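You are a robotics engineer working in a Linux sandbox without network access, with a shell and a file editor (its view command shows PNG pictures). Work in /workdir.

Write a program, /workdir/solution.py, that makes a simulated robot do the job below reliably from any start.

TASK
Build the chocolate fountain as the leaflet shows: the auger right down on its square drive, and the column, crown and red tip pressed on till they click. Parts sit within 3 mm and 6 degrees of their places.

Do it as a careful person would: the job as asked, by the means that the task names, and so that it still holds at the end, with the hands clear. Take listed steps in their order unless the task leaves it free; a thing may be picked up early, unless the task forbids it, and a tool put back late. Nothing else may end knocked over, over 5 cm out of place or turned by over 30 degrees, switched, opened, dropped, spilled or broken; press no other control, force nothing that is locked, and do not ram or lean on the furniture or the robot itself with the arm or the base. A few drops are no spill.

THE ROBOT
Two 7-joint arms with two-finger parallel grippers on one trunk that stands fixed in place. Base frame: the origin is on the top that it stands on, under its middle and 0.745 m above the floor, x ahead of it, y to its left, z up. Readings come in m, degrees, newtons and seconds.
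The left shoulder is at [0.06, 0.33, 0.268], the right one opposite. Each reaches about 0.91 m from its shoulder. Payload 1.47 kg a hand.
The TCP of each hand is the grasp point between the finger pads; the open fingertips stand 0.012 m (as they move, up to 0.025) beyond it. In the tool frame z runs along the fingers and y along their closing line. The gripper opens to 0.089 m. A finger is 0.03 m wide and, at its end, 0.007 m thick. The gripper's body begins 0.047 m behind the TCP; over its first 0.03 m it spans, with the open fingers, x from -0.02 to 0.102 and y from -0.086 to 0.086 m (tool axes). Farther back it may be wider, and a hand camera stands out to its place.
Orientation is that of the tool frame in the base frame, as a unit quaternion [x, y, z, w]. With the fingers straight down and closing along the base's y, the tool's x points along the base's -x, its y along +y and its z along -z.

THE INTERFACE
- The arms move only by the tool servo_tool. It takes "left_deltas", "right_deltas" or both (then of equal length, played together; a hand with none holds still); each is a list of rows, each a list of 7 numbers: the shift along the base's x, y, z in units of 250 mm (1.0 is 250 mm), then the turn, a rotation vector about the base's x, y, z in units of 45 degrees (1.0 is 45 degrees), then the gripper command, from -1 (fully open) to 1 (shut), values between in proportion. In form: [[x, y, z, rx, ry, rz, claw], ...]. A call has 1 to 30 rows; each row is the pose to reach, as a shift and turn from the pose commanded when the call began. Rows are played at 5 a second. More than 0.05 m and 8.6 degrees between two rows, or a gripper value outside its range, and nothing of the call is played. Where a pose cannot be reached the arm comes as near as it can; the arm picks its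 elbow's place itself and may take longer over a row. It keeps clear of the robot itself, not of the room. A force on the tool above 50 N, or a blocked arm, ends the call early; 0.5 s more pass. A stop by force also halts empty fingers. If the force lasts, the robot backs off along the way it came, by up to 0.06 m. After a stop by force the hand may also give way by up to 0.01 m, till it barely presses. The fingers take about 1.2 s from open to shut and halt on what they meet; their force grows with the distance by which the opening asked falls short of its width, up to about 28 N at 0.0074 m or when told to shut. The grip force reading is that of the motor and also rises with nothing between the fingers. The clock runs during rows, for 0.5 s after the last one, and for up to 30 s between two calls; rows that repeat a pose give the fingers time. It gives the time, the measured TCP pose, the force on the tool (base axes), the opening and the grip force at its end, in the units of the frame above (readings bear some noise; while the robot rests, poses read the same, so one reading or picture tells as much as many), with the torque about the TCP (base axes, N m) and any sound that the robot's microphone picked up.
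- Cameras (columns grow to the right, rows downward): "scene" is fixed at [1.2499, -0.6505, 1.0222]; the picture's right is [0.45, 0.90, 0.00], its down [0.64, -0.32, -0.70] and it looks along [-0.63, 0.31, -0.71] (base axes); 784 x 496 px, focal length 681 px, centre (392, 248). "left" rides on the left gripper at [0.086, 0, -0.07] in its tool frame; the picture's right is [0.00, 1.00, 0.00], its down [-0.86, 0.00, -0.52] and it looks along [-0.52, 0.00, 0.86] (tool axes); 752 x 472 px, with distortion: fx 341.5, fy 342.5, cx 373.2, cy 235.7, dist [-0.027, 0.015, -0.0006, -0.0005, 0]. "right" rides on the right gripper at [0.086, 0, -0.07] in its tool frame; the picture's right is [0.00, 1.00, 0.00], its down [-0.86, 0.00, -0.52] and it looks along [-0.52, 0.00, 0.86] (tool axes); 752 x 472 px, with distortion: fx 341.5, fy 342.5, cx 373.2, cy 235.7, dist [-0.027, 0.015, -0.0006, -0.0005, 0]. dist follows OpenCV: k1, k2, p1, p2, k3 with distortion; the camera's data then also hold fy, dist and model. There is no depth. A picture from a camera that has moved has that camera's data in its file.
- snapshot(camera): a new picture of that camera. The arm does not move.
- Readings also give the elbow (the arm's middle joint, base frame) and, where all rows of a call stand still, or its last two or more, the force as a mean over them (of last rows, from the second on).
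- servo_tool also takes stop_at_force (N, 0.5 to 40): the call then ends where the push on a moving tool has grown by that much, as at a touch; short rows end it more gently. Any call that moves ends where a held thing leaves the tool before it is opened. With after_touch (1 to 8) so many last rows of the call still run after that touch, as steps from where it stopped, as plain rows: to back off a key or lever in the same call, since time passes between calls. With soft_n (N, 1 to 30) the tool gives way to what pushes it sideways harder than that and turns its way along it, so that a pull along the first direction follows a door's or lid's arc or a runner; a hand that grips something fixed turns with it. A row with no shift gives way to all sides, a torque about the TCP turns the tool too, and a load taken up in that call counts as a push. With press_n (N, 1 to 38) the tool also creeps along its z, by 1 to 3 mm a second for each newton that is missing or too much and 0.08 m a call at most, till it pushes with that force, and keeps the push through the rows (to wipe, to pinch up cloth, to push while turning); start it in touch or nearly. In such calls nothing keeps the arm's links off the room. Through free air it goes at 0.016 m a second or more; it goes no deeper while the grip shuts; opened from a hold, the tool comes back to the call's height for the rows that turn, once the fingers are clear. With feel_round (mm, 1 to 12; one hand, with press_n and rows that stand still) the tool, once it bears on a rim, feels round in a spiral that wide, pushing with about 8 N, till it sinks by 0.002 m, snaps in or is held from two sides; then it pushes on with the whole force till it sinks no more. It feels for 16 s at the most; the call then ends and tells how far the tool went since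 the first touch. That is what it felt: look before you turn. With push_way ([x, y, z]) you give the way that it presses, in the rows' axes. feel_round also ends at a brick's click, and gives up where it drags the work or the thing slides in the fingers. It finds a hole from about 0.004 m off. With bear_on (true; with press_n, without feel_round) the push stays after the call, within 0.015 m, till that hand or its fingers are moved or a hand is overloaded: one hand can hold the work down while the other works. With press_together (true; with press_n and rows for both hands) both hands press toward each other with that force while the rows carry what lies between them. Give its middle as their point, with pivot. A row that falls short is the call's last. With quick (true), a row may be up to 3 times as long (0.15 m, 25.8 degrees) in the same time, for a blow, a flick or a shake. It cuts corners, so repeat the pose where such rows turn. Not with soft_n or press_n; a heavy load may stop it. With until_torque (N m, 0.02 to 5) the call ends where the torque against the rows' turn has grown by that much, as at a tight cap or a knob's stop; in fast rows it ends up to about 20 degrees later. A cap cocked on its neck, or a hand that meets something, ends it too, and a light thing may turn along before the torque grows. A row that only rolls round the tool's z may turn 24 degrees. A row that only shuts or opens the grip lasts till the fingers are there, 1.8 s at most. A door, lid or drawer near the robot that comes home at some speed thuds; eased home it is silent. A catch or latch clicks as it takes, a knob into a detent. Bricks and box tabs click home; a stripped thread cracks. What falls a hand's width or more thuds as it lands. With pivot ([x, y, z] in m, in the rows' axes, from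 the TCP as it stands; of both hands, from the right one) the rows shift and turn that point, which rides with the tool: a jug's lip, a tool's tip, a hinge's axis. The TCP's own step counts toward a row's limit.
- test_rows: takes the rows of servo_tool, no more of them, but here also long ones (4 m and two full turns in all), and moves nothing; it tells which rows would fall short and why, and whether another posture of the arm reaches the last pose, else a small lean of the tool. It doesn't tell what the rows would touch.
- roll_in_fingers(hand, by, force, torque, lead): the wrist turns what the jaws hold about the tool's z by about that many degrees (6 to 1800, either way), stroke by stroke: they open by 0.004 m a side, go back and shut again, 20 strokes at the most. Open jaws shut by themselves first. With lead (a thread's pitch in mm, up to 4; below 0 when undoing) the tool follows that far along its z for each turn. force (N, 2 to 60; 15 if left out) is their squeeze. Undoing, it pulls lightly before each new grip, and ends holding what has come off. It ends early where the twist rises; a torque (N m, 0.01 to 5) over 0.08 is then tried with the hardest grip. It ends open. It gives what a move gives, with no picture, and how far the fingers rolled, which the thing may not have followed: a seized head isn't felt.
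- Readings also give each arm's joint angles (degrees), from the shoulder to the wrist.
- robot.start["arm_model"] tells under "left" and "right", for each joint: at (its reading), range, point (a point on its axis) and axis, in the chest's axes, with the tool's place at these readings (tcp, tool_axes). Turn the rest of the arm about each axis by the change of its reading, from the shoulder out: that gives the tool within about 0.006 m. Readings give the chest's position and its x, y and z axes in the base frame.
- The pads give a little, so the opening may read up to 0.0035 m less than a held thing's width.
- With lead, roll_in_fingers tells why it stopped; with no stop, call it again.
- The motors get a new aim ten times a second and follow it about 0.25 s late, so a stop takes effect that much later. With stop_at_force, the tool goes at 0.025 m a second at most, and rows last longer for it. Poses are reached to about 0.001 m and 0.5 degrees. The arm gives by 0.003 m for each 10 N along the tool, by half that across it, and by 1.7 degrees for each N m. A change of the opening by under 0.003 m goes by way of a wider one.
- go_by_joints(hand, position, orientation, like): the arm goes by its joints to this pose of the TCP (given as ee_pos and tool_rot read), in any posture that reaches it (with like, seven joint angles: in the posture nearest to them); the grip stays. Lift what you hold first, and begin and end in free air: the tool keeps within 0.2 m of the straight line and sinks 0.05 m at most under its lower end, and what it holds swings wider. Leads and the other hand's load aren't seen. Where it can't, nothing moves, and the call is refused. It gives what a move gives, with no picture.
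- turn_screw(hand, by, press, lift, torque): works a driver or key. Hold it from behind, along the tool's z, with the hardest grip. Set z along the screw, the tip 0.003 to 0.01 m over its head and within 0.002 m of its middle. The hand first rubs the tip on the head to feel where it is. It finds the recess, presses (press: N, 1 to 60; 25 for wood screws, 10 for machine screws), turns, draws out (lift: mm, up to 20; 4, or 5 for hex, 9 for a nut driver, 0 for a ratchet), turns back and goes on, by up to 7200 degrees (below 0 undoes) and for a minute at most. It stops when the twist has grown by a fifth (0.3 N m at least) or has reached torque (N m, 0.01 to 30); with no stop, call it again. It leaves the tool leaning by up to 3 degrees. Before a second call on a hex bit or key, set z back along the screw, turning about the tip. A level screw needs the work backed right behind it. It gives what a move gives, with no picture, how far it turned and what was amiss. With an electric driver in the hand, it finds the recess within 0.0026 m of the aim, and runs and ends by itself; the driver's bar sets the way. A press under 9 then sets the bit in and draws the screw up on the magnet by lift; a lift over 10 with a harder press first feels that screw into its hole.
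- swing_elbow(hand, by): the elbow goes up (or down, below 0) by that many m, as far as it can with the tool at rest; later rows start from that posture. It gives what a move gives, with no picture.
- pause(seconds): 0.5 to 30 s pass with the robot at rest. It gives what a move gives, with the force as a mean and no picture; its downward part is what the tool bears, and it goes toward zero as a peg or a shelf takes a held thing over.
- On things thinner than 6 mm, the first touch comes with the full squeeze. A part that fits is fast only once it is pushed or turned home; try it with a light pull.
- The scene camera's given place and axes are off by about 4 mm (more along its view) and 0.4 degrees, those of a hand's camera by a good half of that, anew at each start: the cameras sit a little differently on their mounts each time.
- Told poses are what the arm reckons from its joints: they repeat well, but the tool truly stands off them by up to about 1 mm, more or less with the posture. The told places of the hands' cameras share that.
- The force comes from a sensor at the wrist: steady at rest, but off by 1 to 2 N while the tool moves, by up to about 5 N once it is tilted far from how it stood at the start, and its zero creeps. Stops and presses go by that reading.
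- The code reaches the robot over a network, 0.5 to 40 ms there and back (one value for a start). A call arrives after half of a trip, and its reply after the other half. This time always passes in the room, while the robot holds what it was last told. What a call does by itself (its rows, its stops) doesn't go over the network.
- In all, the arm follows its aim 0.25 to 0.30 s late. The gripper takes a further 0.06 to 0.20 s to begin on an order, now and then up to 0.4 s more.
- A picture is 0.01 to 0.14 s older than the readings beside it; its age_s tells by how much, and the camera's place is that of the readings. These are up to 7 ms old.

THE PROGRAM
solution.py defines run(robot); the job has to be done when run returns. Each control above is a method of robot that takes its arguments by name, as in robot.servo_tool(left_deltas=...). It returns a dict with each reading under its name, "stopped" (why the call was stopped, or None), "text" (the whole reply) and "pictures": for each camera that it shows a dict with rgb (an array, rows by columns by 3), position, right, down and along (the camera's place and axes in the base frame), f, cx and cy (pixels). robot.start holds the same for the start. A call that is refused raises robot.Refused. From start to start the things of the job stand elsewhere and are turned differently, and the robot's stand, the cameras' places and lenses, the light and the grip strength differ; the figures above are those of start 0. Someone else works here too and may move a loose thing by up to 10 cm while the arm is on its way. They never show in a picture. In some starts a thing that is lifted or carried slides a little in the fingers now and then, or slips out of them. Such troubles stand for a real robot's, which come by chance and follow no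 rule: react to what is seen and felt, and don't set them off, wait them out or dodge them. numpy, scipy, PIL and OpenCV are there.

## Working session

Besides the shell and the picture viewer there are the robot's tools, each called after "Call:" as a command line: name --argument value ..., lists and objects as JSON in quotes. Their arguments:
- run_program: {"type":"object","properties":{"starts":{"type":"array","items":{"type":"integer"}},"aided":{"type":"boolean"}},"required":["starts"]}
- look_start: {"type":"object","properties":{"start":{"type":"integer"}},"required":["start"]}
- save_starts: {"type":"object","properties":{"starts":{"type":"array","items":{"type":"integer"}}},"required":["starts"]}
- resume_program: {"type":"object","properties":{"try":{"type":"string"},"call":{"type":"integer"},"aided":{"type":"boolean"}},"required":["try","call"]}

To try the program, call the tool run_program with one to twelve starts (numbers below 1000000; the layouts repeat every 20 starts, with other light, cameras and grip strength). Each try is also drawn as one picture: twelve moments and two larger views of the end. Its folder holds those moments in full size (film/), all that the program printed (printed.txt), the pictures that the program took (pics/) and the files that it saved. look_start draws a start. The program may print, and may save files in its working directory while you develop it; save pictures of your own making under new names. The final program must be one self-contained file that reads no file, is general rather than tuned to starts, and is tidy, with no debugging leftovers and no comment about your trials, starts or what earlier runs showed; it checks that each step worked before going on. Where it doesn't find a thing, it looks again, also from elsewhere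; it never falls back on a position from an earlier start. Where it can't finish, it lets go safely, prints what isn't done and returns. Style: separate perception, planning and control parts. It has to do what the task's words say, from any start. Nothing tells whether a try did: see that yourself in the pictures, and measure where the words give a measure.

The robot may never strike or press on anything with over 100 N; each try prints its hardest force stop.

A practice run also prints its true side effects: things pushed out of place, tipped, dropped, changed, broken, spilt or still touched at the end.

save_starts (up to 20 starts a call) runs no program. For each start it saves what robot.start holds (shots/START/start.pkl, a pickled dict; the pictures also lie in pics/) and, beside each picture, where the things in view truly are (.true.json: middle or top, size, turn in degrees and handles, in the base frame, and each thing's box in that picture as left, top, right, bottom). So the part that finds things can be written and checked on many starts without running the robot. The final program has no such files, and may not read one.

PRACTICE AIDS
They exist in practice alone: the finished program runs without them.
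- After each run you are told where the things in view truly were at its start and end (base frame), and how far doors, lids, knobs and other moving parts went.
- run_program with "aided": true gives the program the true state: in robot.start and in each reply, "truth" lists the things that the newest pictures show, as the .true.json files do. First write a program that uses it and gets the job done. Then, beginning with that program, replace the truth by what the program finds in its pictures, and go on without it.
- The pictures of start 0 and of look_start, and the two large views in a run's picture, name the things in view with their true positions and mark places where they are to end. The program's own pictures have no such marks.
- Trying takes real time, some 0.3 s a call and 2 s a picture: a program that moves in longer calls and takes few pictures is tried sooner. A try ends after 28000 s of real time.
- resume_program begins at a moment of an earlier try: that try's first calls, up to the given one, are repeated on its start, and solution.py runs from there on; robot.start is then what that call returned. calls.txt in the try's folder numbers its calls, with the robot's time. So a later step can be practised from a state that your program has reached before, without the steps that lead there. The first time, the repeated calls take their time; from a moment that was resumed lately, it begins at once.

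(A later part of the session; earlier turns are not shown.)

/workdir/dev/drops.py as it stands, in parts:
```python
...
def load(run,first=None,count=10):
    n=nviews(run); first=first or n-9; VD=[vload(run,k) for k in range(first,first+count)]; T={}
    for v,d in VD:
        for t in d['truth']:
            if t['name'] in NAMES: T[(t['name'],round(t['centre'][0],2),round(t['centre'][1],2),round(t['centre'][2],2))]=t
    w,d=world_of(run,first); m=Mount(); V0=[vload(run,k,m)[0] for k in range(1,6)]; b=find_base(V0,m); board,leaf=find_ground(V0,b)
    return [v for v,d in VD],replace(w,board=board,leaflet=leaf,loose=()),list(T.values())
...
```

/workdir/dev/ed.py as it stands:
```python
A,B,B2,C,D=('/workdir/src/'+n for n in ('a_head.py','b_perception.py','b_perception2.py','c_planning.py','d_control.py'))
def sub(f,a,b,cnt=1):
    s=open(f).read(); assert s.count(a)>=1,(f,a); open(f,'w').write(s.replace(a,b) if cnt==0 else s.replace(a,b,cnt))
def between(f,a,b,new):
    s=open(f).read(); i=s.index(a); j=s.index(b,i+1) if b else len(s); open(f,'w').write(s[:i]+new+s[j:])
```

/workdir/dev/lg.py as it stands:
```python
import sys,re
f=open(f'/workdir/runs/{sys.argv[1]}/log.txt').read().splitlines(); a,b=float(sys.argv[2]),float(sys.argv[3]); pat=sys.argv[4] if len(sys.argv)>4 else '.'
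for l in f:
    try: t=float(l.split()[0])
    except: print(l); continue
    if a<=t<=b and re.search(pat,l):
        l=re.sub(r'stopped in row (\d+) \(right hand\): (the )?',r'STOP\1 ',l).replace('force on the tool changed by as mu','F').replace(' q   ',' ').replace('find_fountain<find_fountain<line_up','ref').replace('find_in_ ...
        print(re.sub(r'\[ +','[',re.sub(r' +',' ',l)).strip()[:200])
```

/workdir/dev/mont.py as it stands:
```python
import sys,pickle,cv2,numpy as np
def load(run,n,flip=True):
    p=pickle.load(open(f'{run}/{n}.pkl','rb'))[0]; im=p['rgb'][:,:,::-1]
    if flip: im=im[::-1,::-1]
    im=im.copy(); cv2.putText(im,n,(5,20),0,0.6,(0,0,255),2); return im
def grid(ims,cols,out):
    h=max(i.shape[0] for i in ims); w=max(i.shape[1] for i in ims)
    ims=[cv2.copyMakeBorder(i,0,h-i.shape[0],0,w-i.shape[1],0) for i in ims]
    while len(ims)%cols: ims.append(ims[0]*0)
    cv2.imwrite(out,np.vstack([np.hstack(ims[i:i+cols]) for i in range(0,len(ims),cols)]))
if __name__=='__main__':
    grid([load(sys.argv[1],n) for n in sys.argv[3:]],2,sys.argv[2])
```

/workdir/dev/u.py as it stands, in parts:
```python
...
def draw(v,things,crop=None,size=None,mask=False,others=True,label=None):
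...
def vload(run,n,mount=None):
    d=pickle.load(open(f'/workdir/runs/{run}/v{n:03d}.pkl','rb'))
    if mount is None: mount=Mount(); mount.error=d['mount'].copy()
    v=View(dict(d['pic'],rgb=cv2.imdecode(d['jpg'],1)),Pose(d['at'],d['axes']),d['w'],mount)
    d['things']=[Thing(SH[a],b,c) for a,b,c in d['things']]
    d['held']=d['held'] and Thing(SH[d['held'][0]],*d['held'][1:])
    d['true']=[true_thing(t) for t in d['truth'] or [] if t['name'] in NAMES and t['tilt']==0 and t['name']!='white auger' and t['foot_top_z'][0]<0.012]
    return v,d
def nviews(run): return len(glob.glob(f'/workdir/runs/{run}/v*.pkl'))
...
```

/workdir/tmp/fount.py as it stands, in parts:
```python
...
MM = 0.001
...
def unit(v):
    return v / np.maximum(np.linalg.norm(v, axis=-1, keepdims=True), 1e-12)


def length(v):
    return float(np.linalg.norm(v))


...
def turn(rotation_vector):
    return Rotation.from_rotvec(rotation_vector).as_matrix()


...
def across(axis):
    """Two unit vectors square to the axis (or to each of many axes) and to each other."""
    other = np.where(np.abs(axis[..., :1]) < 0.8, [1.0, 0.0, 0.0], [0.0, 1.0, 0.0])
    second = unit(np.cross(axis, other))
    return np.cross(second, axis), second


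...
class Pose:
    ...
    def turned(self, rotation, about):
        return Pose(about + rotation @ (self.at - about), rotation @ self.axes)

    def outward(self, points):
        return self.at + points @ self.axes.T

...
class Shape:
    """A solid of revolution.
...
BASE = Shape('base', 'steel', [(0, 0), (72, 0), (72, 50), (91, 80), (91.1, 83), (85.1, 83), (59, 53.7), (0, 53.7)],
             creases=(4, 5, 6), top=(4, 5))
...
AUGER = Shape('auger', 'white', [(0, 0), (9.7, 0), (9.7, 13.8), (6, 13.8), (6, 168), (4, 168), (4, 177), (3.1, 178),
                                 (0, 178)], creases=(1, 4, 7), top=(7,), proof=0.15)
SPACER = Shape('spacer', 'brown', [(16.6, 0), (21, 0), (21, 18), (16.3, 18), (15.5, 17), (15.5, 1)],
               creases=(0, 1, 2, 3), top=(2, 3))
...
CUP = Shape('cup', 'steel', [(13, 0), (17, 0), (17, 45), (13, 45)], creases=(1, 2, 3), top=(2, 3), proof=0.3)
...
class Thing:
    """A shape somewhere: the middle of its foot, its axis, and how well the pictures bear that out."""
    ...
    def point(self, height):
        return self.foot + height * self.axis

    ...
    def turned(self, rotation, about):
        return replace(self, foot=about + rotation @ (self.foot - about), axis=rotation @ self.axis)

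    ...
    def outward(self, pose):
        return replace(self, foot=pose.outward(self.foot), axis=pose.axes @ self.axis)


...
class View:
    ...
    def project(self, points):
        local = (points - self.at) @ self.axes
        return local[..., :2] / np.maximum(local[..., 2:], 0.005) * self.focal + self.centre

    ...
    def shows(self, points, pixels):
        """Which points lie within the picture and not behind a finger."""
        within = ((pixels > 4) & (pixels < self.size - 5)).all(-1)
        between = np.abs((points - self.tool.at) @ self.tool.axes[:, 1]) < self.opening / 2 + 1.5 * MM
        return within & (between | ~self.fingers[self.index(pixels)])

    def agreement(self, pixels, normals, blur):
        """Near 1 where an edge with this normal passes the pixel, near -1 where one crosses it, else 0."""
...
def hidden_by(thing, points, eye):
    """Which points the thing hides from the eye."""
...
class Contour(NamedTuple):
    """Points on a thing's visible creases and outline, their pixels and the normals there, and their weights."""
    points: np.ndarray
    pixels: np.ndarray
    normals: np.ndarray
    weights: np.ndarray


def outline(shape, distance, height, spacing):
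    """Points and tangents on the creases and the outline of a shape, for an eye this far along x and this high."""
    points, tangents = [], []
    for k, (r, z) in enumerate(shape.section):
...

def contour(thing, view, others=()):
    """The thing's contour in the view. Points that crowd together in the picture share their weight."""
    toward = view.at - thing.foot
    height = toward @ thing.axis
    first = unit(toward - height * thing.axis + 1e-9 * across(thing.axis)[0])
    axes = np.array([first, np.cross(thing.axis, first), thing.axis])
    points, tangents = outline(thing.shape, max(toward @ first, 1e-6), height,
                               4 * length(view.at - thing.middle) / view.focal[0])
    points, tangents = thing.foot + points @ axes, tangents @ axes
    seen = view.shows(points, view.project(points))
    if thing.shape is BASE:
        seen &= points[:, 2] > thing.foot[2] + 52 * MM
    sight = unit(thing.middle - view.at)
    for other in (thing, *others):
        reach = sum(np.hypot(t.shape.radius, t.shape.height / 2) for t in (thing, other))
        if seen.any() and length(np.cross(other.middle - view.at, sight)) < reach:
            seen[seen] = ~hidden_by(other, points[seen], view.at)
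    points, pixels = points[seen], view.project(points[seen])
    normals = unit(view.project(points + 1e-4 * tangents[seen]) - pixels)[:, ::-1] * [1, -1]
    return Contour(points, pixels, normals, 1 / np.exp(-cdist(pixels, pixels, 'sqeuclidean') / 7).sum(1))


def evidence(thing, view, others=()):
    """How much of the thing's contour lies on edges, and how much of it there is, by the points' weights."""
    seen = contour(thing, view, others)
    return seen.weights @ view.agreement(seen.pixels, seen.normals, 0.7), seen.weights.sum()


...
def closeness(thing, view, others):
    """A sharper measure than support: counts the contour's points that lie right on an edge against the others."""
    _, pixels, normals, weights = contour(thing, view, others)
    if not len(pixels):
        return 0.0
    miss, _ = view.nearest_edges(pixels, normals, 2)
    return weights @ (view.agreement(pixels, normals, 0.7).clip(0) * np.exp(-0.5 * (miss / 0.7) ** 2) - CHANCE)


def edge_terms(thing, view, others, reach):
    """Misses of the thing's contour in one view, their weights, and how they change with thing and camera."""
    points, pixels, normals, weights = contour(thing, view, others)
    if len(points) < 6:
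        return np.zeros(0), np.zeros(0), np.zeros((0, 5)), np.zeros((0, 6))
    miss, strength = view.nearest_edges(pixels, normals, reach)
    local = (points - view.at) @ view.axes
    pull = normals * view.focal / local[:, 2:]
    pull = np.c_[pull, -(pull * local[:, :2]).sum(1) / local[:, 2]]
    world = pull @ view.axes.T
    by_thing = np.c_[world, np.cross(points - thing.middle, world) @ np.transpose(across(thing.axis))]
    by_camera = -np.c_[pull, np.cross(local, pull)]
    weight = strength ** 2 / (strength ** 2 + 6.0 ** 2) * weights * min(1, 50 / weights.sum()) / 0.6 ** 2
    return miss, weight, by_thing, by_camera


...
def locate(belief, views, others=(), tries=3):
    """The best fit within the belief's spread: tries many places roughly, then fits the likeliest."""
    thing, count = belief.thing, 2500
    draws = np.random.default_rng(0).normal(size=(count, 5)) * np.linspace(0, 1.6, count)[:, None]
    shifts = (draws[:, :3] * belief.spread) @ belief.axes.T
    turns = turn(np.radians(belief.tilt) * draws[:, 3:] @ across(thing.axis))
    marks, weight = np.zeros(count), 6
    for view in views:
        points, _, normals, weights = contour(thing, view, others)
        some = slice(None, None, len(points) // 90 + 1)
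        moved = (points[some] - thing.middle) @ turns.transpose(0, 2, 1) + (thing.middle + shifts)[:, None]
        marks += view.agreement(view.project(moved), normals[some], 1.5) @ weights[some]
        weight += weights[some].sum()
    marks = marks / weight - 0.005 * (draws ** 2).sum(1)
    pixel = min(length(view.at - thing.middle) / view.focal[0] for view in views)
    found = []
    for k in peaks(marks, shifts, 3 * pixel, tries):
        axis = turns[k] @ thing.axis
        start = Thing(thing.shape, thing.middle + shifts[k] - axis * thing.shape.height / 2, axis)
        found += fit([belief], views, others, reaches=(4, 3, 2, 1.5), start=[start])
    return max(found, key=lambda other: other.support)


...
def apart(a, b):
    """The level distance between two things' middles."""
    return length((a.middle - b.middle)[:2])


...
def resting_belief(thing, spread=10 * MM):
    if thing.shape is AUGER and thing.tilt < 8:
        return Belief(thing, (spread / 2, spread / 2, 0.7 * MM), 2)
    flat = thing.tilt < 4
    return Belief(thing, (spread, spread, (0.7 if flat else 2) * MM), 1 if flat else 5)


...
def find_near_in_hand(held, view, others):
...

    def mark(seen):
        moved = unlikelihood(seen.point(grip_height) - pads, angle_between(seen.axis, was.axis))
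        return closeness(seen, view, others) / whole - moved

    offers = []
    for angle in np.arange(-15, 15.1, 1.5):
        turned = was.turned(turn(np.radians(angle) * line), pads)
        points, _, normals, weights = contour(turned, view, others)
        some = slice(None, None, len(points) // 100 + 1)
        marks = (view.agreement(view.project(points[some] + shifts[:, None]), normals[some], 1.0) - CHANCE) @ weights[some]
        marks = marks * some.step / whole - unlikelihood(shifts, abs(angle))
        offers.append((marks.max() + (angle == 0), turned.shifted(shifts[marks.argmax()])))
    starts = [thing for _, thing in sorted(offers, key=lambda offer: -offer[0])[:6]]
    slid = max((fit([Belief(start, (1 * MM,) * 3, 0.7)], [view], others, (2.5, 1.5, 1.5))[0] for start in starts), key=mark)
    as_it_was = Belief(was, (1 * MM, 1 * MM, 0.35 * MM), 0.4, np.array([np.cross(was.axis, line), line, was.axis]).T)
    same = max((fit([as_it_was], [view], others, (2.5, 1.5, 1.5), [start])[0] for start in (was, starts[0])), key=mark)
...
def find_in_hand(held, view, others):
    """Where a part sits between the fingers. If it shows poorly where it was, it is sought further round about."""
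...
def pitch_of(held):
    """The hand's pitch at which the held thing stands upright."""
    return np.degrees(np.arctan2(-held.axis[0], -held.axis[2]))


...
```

View /workdir/tmp/o.png

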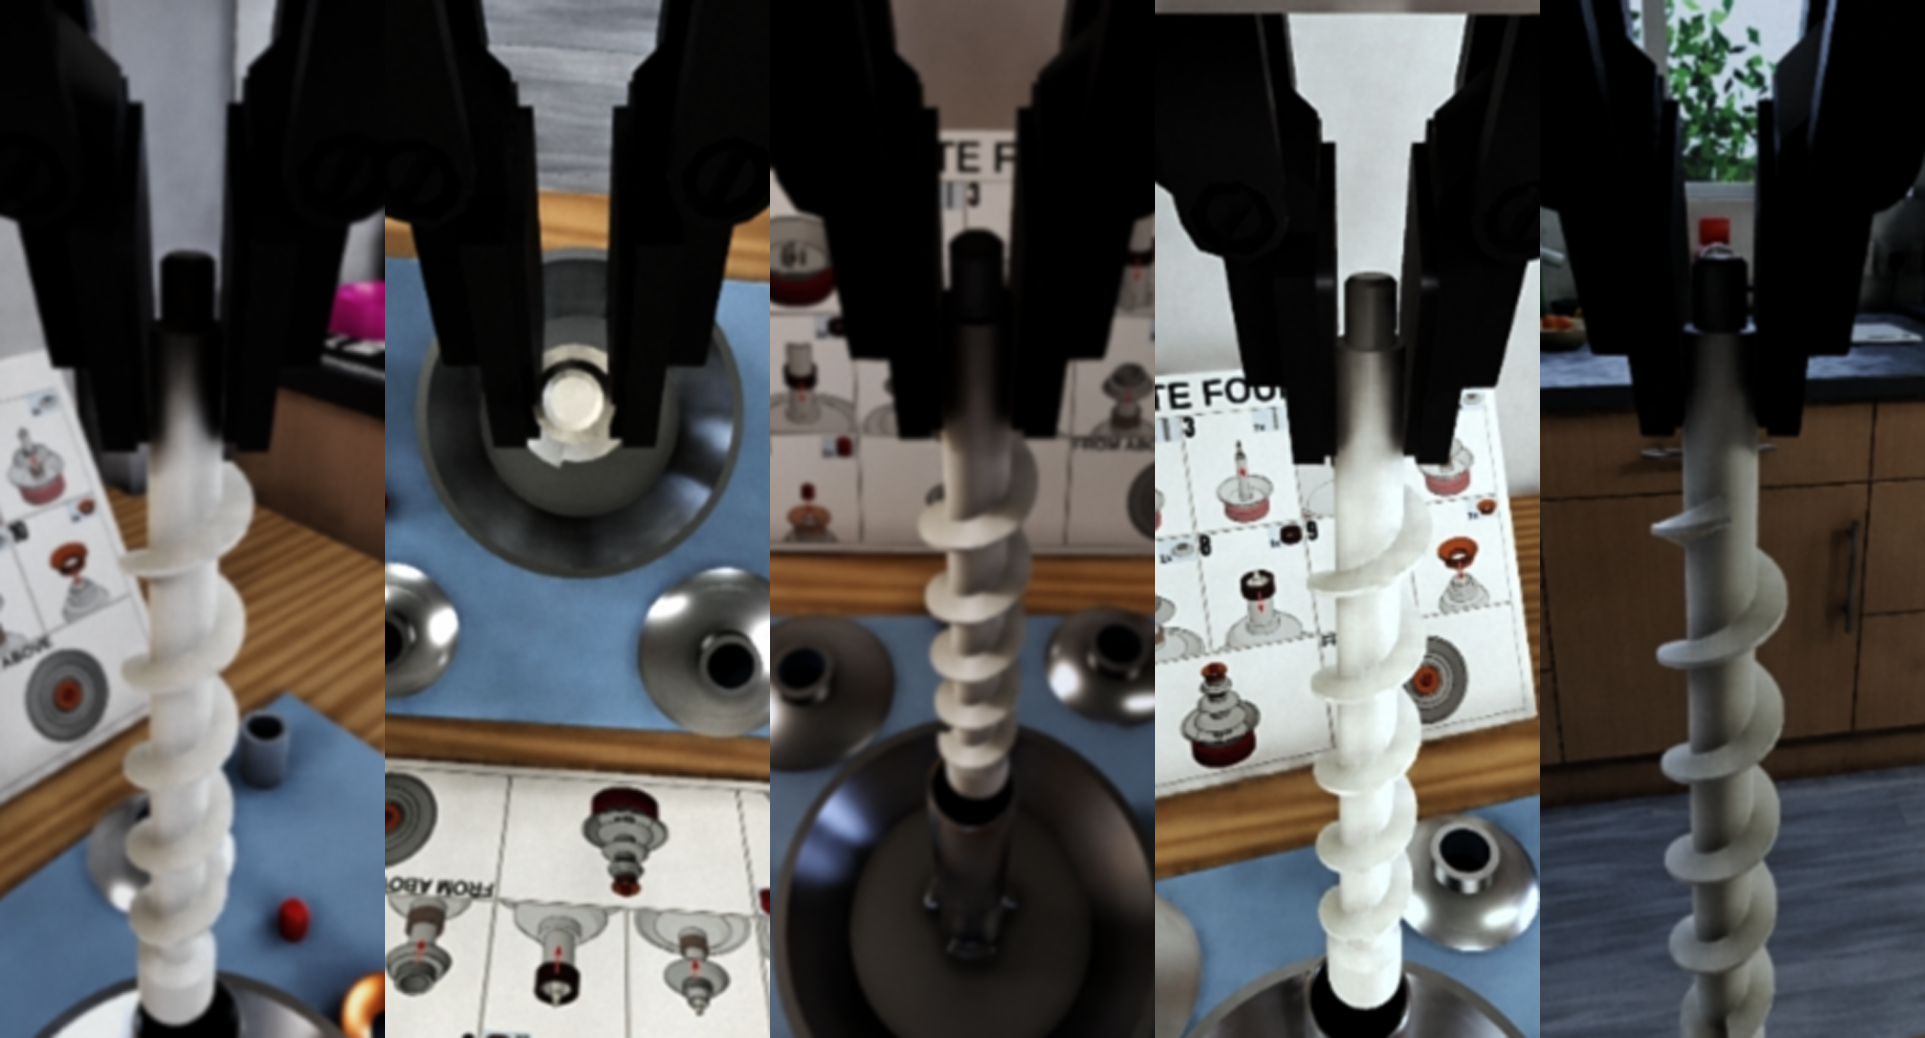

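```bash
cd /workdir && cat > tmp/h1.py <<'EOF'
import sys; sys.path.insert(0,'/workdir/dev')
from u import *
def find(run,who,k=0):
    return [n for n in range(1,nviews(run)+1) if (lambda d:d['who'].startswith(who) and d['held'] and d['held'][0]=='auger')(pickle.load(open(f'/workdir/runs/{run}/v{n:03d}.pkl','rb')))][k]
ims=[]
for run in ('017_start2036','018_start200','018_start201','018_start204','018_start206','018_start210','018_start211','018_start207'):
    n=find(run,'line_up'); v,d=vload(run,n); t=find_in_hand(d['held'],v,d['things']).outward(v.tool)
    e1,e2=across(t.axis); z=np.arange(16,140,0.7)*MM; res=[]
    def pts(R,P,ph,z):
        a=2*np.pi*(z/P)+ph; return t.point(z[:,None])+R*(np.cos(a)[:,None]*e1+np.sin(a)[:,None]*e2)
    for R in np.arange(10,13.1,0.25)*MM:
      for P in np.arange(23,30,0.25)*MM:
        for ph in np.radians(np.arange(0,360,8)):
            p=pts(R,P,ph,z); px=v.project(p); nn=unit(v.project(pts(R,P,ph,z+1e-5))-px)[:,::-1]*[1,-1]
            side=np.abs((p-t.foot)@unit(np.cross(t.axis,v.at-t.foot)))>6.5*MM
            ok=side&v.shows(p,px); res.append((v.agreement(px[ok],nn[ok],0.7).mean(),R,P,ph))
    s,R,P,ph=max(res); print(run,n,'%.2f R%.2f P%.2f'%(s,R*1e3,P*1e3), 'tilt',round(t.tilt,1))
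    im=(255*(v.rgb[...,::-1]/255)**1.3).astype(np.uint8); f=2.2; im=cv2.resize(im[:,327:427],None,fx=f,fy=f,interpolation=cv2.INTER_CUBIC)
    zz=np.arange(10,150,0.7)*MM
    for q,h in zip(v.project(pts(R,P,ph,zz)),zz): cv2.circle(im,tuple(np.int32(((q-[327,0]+0.5)*f-0.5)*16).tolist()),10,(0,255,0) if 0.014<h<0.14 else (0,0,255),-1,cv2.LINE_AA,4)
    ims.append(im[::-1,::-1][200:])
cv2.imwrite('tmp/o.png',np.hstack(ims))
EOF
OMP_NUM_THREADS=1 python tmp/h1.py
```

```text
017_start2036 19 0.60 R11.50 P25.25 tilt 0.4
018_start200 12 0.62 R11.25 P24.25 tilt 0.4
018_start201 15 0.53 R11.50 P24.50 tilt 0.6
018_start204 12 0.58 R11.50 P24.50 tilt 0.7
018_start206 12 0.51 R11.50 P24.50 tilt 0.6
018_start210 19 0.64 R11.50 P24.25 tilt 0.7
018_start211 12 0.57 R11.50 P24.50 tilt 0.6
018_start207 15 0.67 R11.25 P24.50 tilt 0.4
```

View /workdir/tmp/o.png

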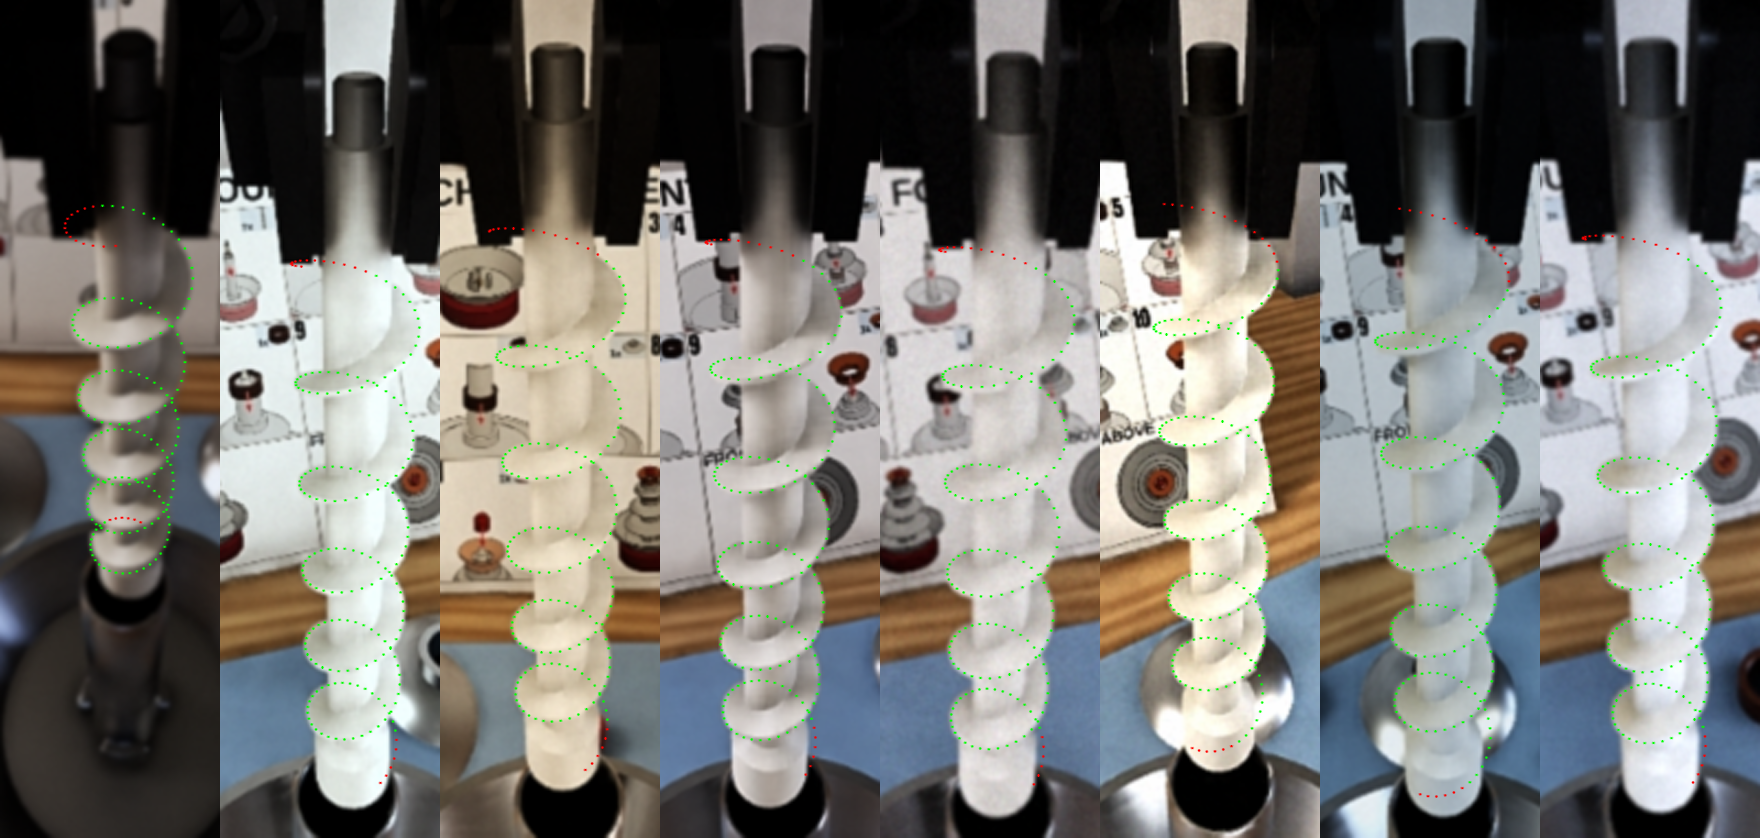

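```bash
cd /workdir && grep -n 'contour(' src/*.py | grep -v '^src/b_perception.py.*def ' | cut -c1-170; cat > tmp/e3.py <<'EOF'
import sys; sys.path.insert(0,'/workdir/dev')
from ed import *
sub(A,"""SPACER = Shape(""","""FLIGHT_RADIUS, FLIGHT_PITCH, FLIGHT_HEIGHTS = 11.5 * MM, 24.4 * MM, (18 * MM, 140 * MM)
SPACER = Shape(""")
sub(B,'''    """Points on a thing's visible creases and outline, their pixels and the normals there, and their weights."""
    points: np.ndarray
    pixels: np.ndarray
    normals: np.ndarray
    weights: np.ndarray
''','''    """Points on a thing's visible creases and outline, their pixels and the normals there, and their weights.

    flight marks the points on the auger's flight, which seem to climb along its axis as it turns.
    """
    points: np.ndarray
    pixels: np.ndarray
    normals: np.ndarray
    weights: np.ndarray
    flight: np.ndarray
''')
between(B,'def contour(thing','def evidence','''def normals_in(view, points, tangents):
    return unit(view.project(points + 1e-4 * tangents) - view.project(points))[..., ::-1] * [1, -1]


def flight_edge(auger, axes, view, spacing):
    """Points and tangents on the flight's edge beside the shaft, with the auger turned as it best fits the picture."""
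    heights = np.arange(*FLIGHT_HEIGHTS, spacing / 3)
    angles = 2 * np.pi * (heights / FLIGHT_PITCH + np.arange(24)[:, None] / 24)
    x, y = FLIGHT_RADIUS * np.cos(angles), FLIGHT_RADIUS * np.sin(angles)
    points, tangents = np.dstack([x, y, heights + 0 * x]), unit(np.dstack([-y, x, FLIGHT_PITCH / (2 * np.pi) + 0 * x]))
    placed = auger.foot + points @ axes
    beside = (np.abs(y) > 6.5 * MM) & view.shows(placed, view.project(placed))
    best = (view.agreement(view.project(placed), normals_in(view, placed, tangents @ axes), 1.0) * beside).sum(1).argmax()
    return points[best, beside[best]], tangents[best, beside[best]]


def contour(thing, view, others=()):
    """The thing's contour in the view. Points that crowd together in the picture share their weight."""
    toward = view.at - thing.foot
    height, spacing = toward @ thing.axis, 4 * length(view.at - thing.middle) / view.focal[0]
    first = unit(toward - height * thing.axis + 1e-9 * across(thing.axis)[0])
    axes = np.array([first, np.cross(thing.axis, first), thing.axis])
    parts = [outline(thing.shape, max(toward @ first, 1e-6), height, spacing)]
    if thing.shape is AUGER:
        parts.append(flight_edge(thing, axes, view, spacing))
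    points, tangents = (np.vstack(arrays) @ axes for arrays in zip(*parts))
    points, flight = thing.foot + points, np.arange(len(points)) >= len(parts[0][0])
    seen = view.shows(points, view.project(points))
    if thing.shape is BASE:
        seen &= points[:, 2] > thing.foot[2] + 52 * MM
    sight = unit(thing.middle - view.at)
    for other in (thing, *others):
        reach = sum(np.hypot(t.shape.radius, t.shape.height / 2) for t in (thing, other))
        if seen.any() and length(np.cross(other.middle - view.at, sight)) < reach:
            seen[seen] = ~hidden_by(other, points[seen], view.at)
    pixels = view.project(points[seen])
    weights = 1 / np.exp(-cdist(pixels, pixels, 'sqeuclidean') / 7).sum(1)
    return Contour(points[seen], pixels, normals_in(view, points[seen], tangents[seen]), weights, flight[seen])


''')
sub(B,"    _, pixels, normals, weights = contour(thing, view, others)","    _, pixels, normals, weights, _ = contour(thing, view, others)")
sub(B,"    points, pixels, normals, weights = contour(thing, view, others)","    points, pixels, normals, weights, flight = contour(thing, view, others)")
sub(B,'''and how they change with thing and camera."""''','''and how they change with thing and camera.

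    What a turn of the auger's flight would explain is taken out of them.
    """''')
sub(B,"""    return miss, weight, by_thing, by_camera
""","""    by_turn = world @ thing.axis * flight
    share = by_turn * weight / (by_turn ** 2 @ weight + 1e-9)
    miss, by_thing, by_camera = (values - np.multiply.outer(by_turn, share @ values) for values in (miss, by_thing, by_camera))
    return miss, weight, by_thing, by_camera
""")
sub(B2,"""        points, _, normals, weights = contour(thing, view, others)
""","""        points, _, normals, weights, flight = contour(thing, view, others)
""")
sub(B2,"""        marks += view.agreement(view.project(moved), normals[some], 1.5) @ weights[some]
""","""        climbs = np.arange(-0.5, 0.5, 0.1) * FLIGHT_PITCH if flight.any() else [0]
        marks += np.max([view.agreement(view.project(moved + np.outer(climb * flight[some], thing.axis)), normals[some], 1.5)
                         @ weights[some] for climb in climbs], 0)
""")
sub(B2,"points, _, normals, weights = contour(turned, view, others)","points, _, normals, weights, _ = contour(turned, view, others)")
EOF
cp tmp/fount.py tmp/fount_old.py; python tmp/e3.py
cat > tmp/a6.py <<'EOF'
import sys; sys.path.insert(0,'/workdir/dev')
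from u import *
import fount_old as O, os
from multiprocessing import Pool
def conv(t): return O.Thing(getattr(O,[k for k,v in vars(fount).items() if v is t.shape][0]),t.foot,t.axis)
def one(run):
    out=[]
    for n in range(1,nviews(run)+1):
        d=pickle.load(open(f'/workdir/runs/{run}/v{n:03d}.pkl','rb'))
        if d['done']!=1: continue
        if d['who'].startswith('sight') and len(out)<2:
            v,d=vload(run,n); cup=[t for t in d['things'] if t.shape is CUP]; a=[t for t in d['things'] if t.shape is AUGER]
            if not a or not cup or a[0].tilt>8 or apart(a[0],cup[0])>0.012: continue
            rest=[t for t in d['things'] if t is not a[0]]; t0=time.time()
            r=locate(resting_belief(a[0],5*MM),[v],rest); t1=time.time()-t0; o=O.locate(O.resting_belief(conv(a[0]),5*MM),[v],[conv(t) for t in rest])
            out.append('cup: new t%.1f s%.2f old t%.1f s%.2f'%(r.tilt,r.support,o.tilt,o.support))
        if d['who'].startswith('line_up') and d['held'][0]=='auger':
            v,d=vload(run,n); h=d['held']; t0=time.time(); r=find_in_hand(h,v,d['things']); t1=time.time()-t0; o=O.find_in_hand(conv(h),v,[conv(t) for t in d['things']])
            fw=np.cross(h.axis,[0,1,0]); res=[(x.foot-h.foot)@fw*1e3 for x in (r,o)]
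            # recovery from a wrong prior
            pads=h.point(10*MM-h.foot@h.axis); rr=[(find_in_hand(h.turned(turn([0,np.radians(a),0]),pads),v,d['things']).foot-h.foot)@fw*1e3 for a in (-4,4)]
            out.append('hand: new %.1f s%.2f (%.1f %.1f) old %.1f s%.2f %.1fs'%(res[0],r.support,*rr,res[1],o.support,t1)); break
    return run[4:]+' '+' | '.join(out)
runs=[r for r in sorted(os.listdir('/workdir/runs')) if r[:3] in('014','018')]+['015_start2052','016_start117','017_start2021','017_start2023','017_start2025','017_start2028','017_start2036']
with Pool(2) as p: print('\n'.join(p.map(one,runs,1)))
EOF
OMP_NUM_THREADS=1 python tmp/a6.py
```

```text
src/b_perception.py:154:    seen = contour(thing, view, others)
src/b_perception.py:170:    _, pixels, normals, weights = contour(thing, view, others)
src/b_perception.py:179:    points, pixels, normals, weights = contour(thing, view, others)
src/b_perception2.py:10:        points, _, normals, weights = contour(thing, view, others)
src/b_perception2.py:264:    pads, whole = was.point(grip_height), max(contour(was, view, others).weights.sum(), 20)
src/b_perception2.py:279:        points, _, normals, weights = contour(turned, view, others)
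src/b_perception2.py:309:    shown = [contour(part, view, [*(other for other in parts if other is not part), *others]).weights.sum() for part in rigid]
src/b_perception2.py:380:        for pixel in contour(thing, view, [other for other in world.things if other is not thing]).pixels:
src/d_control.py:148:        if contour(thing, view, rest.things).weights.sum() < 10:
start60 cup: new t0.6 s0.43 old t3.0 s0.30 | cup: new t0.8 s0.47 old t3.6 s0.23 | hand: new 0.6 s0.42 (0.5 -0.3) old 0.6 s0.35 0.4s
start62 cup: new t0.3 s0.49 old t0.3 s0.33 | cup: new t0.5 s0.53 old t0.4 s0.36 | hand: new 2.0 s0.45 (2.1 2.0) old 2.0 s0.43 0.4s
start63 cup: new t0.4 s0.49 old t0.5 s0.38 | cup: new t0.7 s0.53 old t1.0 s0.40 | hand: new -3.6 s0.55 (-3.7 -3.6) old -3.5 s0.46 0.4s
start66 cup: new t0.5 s0.52 old t3.3 s0.40 | cup: new t1.0 s0.53 old t2.6 s0.33 | hand: new 3.6 s0.49 (3.6 3.8) old 3.5 s0.45 0.3s
start67 
start68 cup: new t0.4 s0.45 old t0.7 s0.36 | cup: new t0.8 s0.50 old t0.6 s0.37 | hand: new -3.4 s0.48 (-3.5 -3.3) old -3.4 s0.47 0.4s
start69 cup: new t0.4 s0.50 old t0.3 s0.37 | cup: new t1.0 s0.57 old t0.5 s0.44 | hand: new 0.4 s0.45 (0.5 0.5) old 0.4 s0.39 0.4s
start71 cup: new t0.5 s0.42 old t0.4 s0.30 | cup: new t1.2 s0.50 old t0.1 s0.37 | hand: new -1.5 s0.41 (-1.7 -1.5) old -1.6 s0.36 0.4s
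start73 cup: new t0.4 s0.49 old t1.0 s0.34 | cup: new t1.1 s0.55 old t1.0 s0.40 | hand: new 2.3 s0.45 (2.6 2.7) old 2.3 s0.41 0.4s
start74 cup: new t0.8 s0.47 old t3.2 s0.35 | cup: new t1.4 s0.49 old t2.8 s0.34 | hand: new 0.2 s0.44 (0.2 -0.1) old 0.1 s0.42 0.4s
start75 cup: new t0.2 s0.47 old t1.3 s0.35 | cup: new t0.9 s0.51 old t1.3 s0.38 | hand: new -4.7 s0.56 (-4.8 -4.7) old -4.8 s0.46 0.4s
start77 cup: new t0.4 s0.46 old t2.4 s0.32 | cup: new t1.2 s0.52 old t0.6 s0.39 | hand: new 1.7 s0.42 (1.7 1.6) old 1.7 s0.39 0.4s
start200 cup: new t0.4 s0.56 old t0.1 s0.42 | cup: new t0.9 s0.54 old t0.5 s0.40 | hand: new 0.6 s0.49 (0.7 0.6) old 0.5 s0.44 0.4s
start201 cup: new t0.5 s0.50 old t0.1 s0.34 | cup: new t1.2 s0.56 old t0.1 s0.38 | hand: new -2.9 s0.45 (-3.0 -3.0) old -3.0 s0.43 0.3s
start202 cup: new t0.7 s0.48 old t2.8 s0.34 | cup: new t1.4 s0.56 old t0.4 s0.40 | hand: new -1.5 s0.47 (-1.6 -1.9) old -1.6 s0.45 0.4s
start203 cup: new t0.6 s0.46 old t3.1 s0.32 | cup: new t1.5 s0.49 old t2.4 s0.27 | hand: new -0.5 s0.44 (-0.6 -1.0) old 13.1 s0.35 0.4s
start204 cup: new t0.2 s0.51 old t2.4 s0.38 | cup: new t0.5 s0.53 old t1.9 s0.38 | hand: new 1.2 s0.48 (1.2 1.3) old 1.2 s0.43 0.3s
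start205 cup: new t0.8 s0.49 old t2.4 s0.36 | cup: new t1.2 s0.57 old t0.4 s0.39 | hand: new 0.7 s0.49 (0.6 0.7) old 0.9 s0.46 0.4s
start206 cup: new t0.5 s0.46 old t3.1 s0.34 | cup: new t0.3 s0.51 old t3.0 s0.30 | hand: new 1.3 s0.45 (1.7 1.2) old 1.3 s0.44 0.3s
start207 cup: new t0.5 s0.47 old t0.4 s0.31 | cup: new t1.6 s0.47 old t0.4 s0.36 | hand: new -0.9 s0.50 (-0.9 -1.0) old -0.9 s0.43 0.4s
start208 cup: new t0.4 s0.48 old t0.1 s0.36 | cup: new t1.2 s0.47 old t0.5 s0.36 | hand: new -2.0 s0.45 (-2.2 -2.3) old -2.2 s0.44 0.4s
start209 cup: new t0.6 s0.44 old t2.5 s0.30 | cup: new t1.4 s0.50 old t0.2 s0.35 | hand: new -0.6 s0.43 (-0.8 -0.6) old -0.7 s0.39 0.4s
start210 cup: new t0.7 s0.49 old t0.1 s0.38 | cup: new t1.2 s0.56 old t0.3 s0.44 | hand: new -2.1 s0.50 (-2.4 -2.0) old -2.3 s0.43 0.4s
start211 cup: new t0.7 s0.46 old t1.3 s0.33 | cup: new t1.0 s0.52 old t0.4 s0.40 | hand: new 1.4 s0.46 (1.4 1.3) old 1.4 s0.41 0.4s
start2052 cup: new t0.3 s0.50 old t2.2 s0.41 | cup: new t0.5 s0.53 old t3.1 s0.41 | hand: new -8.3 s0.52 (-8.2 -8.3) old -8.6 s0.43 0.4s
start117 cup: new t0.3 s0.49 old t2.2 s0.34 | cup: new t1.0 s0.53 old t0.5 s0.41 | hand: new -0.8 s0.55 (-5.4 0.1) old -0.8 s0.57 0.3s
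start2021 cup: new t0.9 s0.49 old t3.0 s0.33 | cup: new t1.5 s0.52 old t0.5 s0.35 | hand: new 10.9 s0.39 (8.3 9.9) old -1.2 s0.38 0.3s
start2023 cup: new t0.1 s0.48 old t3.9 s0.38 | cup: new t0.6 s0.55 old t2.8 s0.30 | hand: new -2.6 s0.50 (-2.5 -2.9) old -2.6 s0.52 0.3s
start2025 cup: new t0.2 s0.51 old t0.1 s0.37 | cup: new t0.9 s0.56 old t0.3 s0.38 | hand: new -0.0 s0.33 (-12.4 17.6) old -0.2 s0.34 0.3s
start2028 cup: new t0.5 s0.47 old t0.7 s0.33 | cup: new t0.9 s0.46 old t0.1 s0.34 | hand: new -0.8 s0.55 (-0.9 -1.4) old -0.6 s0.35 0.4s
start2036 cup: new t0.2 s0.46 old t0.7 s0.35 | cup: new t1.0 s0.48 old t1.2 s0.32 | hand: new 0.3 s0.39 (0.6 0.2) old 0.3 s0.29 0.4s
```

```bash
cd /workdir && cat > tmp/v3.py <<'EOF'
import sys; sys.path.insert(0,'/workdir/dev')
from u import *
def find(run,who,k=0):
    return [n for n in range(1,nviews(run)+1) if (lambda d:d['who'].startswith(who) and d['held'] and d['held'][0]=='auger')(pickle.load(open(f'/workdir/runs/{run}/v{n:03d}.pkl','rb')))][k]
ims=[]
for run in ('017_start2021','017_start2025'):
    n=find(run,'line_up'); v,d=vload(run,n); h=d['held']; r=find_in_hand(h,v,d['things']); T=[t for t in d['truth'] if t['name']=='white auger']
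    print(run,pitch_of(h),[ (x.outward(v.tool).middle*1e3, x.outward(v.tool).tilt) for x in (h,r)],[(t['centre'],t['tilt']) for t in T])
    for x in (h,r): ims.append(cv2.resize(draw(v,[x.outward(v.tool)])[:,250:500],None,fx=1.7,fy=1.7))
cv2.imwrite('tmp/o.png',np.hstack(ims))
EOF
python tmp/v3.py; python dev/lg.py 017_start2021 200 345 'auger|line_up|go_home' | cut -c1-170 | tail -22
```

```text
017_start2021 -92.71359618924454 [(array([ 589.31, -255.19,  329.41]), 0.23258968137389327), (array([ 592.49, -249.77,  325.44]), 2.7966873196687922)] [([0.591, -0.252, 0.329], 3)]
017_start2025 -76.22543512832749 [(array([ 590.42, -256.52,  329.09]), 0.30817110729742936), (array([ 590.53, -256.59,  329.08]), 0.37756374866038017)] [([0.589, -0.254, 0.329], 2)]
290.5 #153 LOOK 33 line_up<put_on
290.5 #153 inhand auger@[589.2 -255.1 240.3] t0.4 s0.40 err[-1.9 -5.6 0.3] tt2 moved [-0.5 -0.2 -0. ] 0.0deg
291.8 #154 move<line_up<put_on [581.2 -267.7 407.3] [69.7 -87.5 -178.2] F [-0.4 -0.1 -0.4] w11.5 foot[587.8 -252.4 239.3]
293.9 #155 feel<lower<go_home [581.2 -268.3 394.1] [68.7 -87.4 -179.3] F [-0.1 -0.1 0.7] w11.5 foot[588. -252.9 226.2] STOP8 Fc
295.3 #156 feel<lower<go_home [581.1 -268.3 394.1] [68.7 -87.4 -179.3] F [-0.2 0. 0.6] w11.5 foot[587.9 -252.9 226.2] STOP5 Fc
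296.7 #158 LOOK 34 line_up<put_on
296.7 #158 inhand auger@[587.9 -252.8 240.1] t0.3 s0.38 err[-1.7 -5.1 0.1] tt3 moved [0.4 0.5 -0. ] 0.1deg
298.0 #159 move<line_up<put_on [583.4 -270.7 407.8] [57.9 -87.6 170. ] F [-0.2 0. -0.5] w11.5 foot[591.5 -256. 239.8]
300.1 #160 feel<lower<go_home [583. -270.8 393.7] [56.6 -87.5 168.4] F [-0.2 -0.1 0.5] w11.5 foot[591.4 -255.8 225.8] STOP8 Fc
301.6 #161 feel<lower<go_home [583.4 -270.4 393.8] [57.2 -87.5 169.2] F [-0.2 -0.3 0.5] w11.5 foot[591.7 -255.6 225.8] STOP5 Fc
303.0 #163 LOOK 35 line_up<put_on
303.0 #163 inhand auger@[592.6 -250.3 238.2] t1.2 s0.40 err[0.1 -2.1 -1.9] tt2 moved [0.9 3.4 -1.6] 1.3deg
304.3 #164 move<line_up<put_on [578.9 -274.1 409.8] [57.6 -88.6 169.6] F [-0.4 -0.2 -0.6] w11.5 foot[586.3 -256.4 239.9]
307.1 #165 feel<lower<go_home [579.3 -273.5 386.3] [57.6 -88.6 169.6] F [-0.5 -0.2 -0.5] w11.5 foot[586.7 -255.8 216.4]
313.0 #166 feel<lower<go_home [580. -273.6 263.6] [45.8 -88.4 157.9] F [2. -0.3 -1.2] w11.5 foot[588.4 -256.1 93.7] STOP22 F
314.0 #167 move<lower<go_home [579.8 -273.7 264.4] [46.5 -88.5 158.5] F [1. -0.3 -0.2] w11.5 foot[588. -256.4 94.5]
315.5 #168 feel<lower<go_home [580.2 -273.5 245.6] [48.1 -88.3 160. ] F [1.8 1.1 0.7] w11.5 foot[588.7 -255.7 75.8]
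316.5 #169 move<lower<go_home [580.3 -273.3 244.1] [50.4 -88.6 162.4] F [0.4 0.1 -0.9] w11.5 foot[588.2 -255.9 74.2]
328.5 #173 HOVER feel_top<seat_auger<secure k 13 merit 2.00 slack 21.2
329.3 #174 set_opening<feel_top<seat_auger [589.4 -254.8 295.9] [-104.5 0.1 0.3] F [-0.3 -0.1 0. ] w0.0
333.2 #175 feel<feel_top<seat_auger [589.5 -254.5 264.8] [-105.1 -0.1 -0.2] F [-0.5 0. 0.7] w0.0 STOP17 F
334.4 #176 move<come_out<seat_auger [588.7 -254.6 296.2] [-105.1 -0.1 -0.1] F [-0.4 0.2 -0.1] w0.0
```

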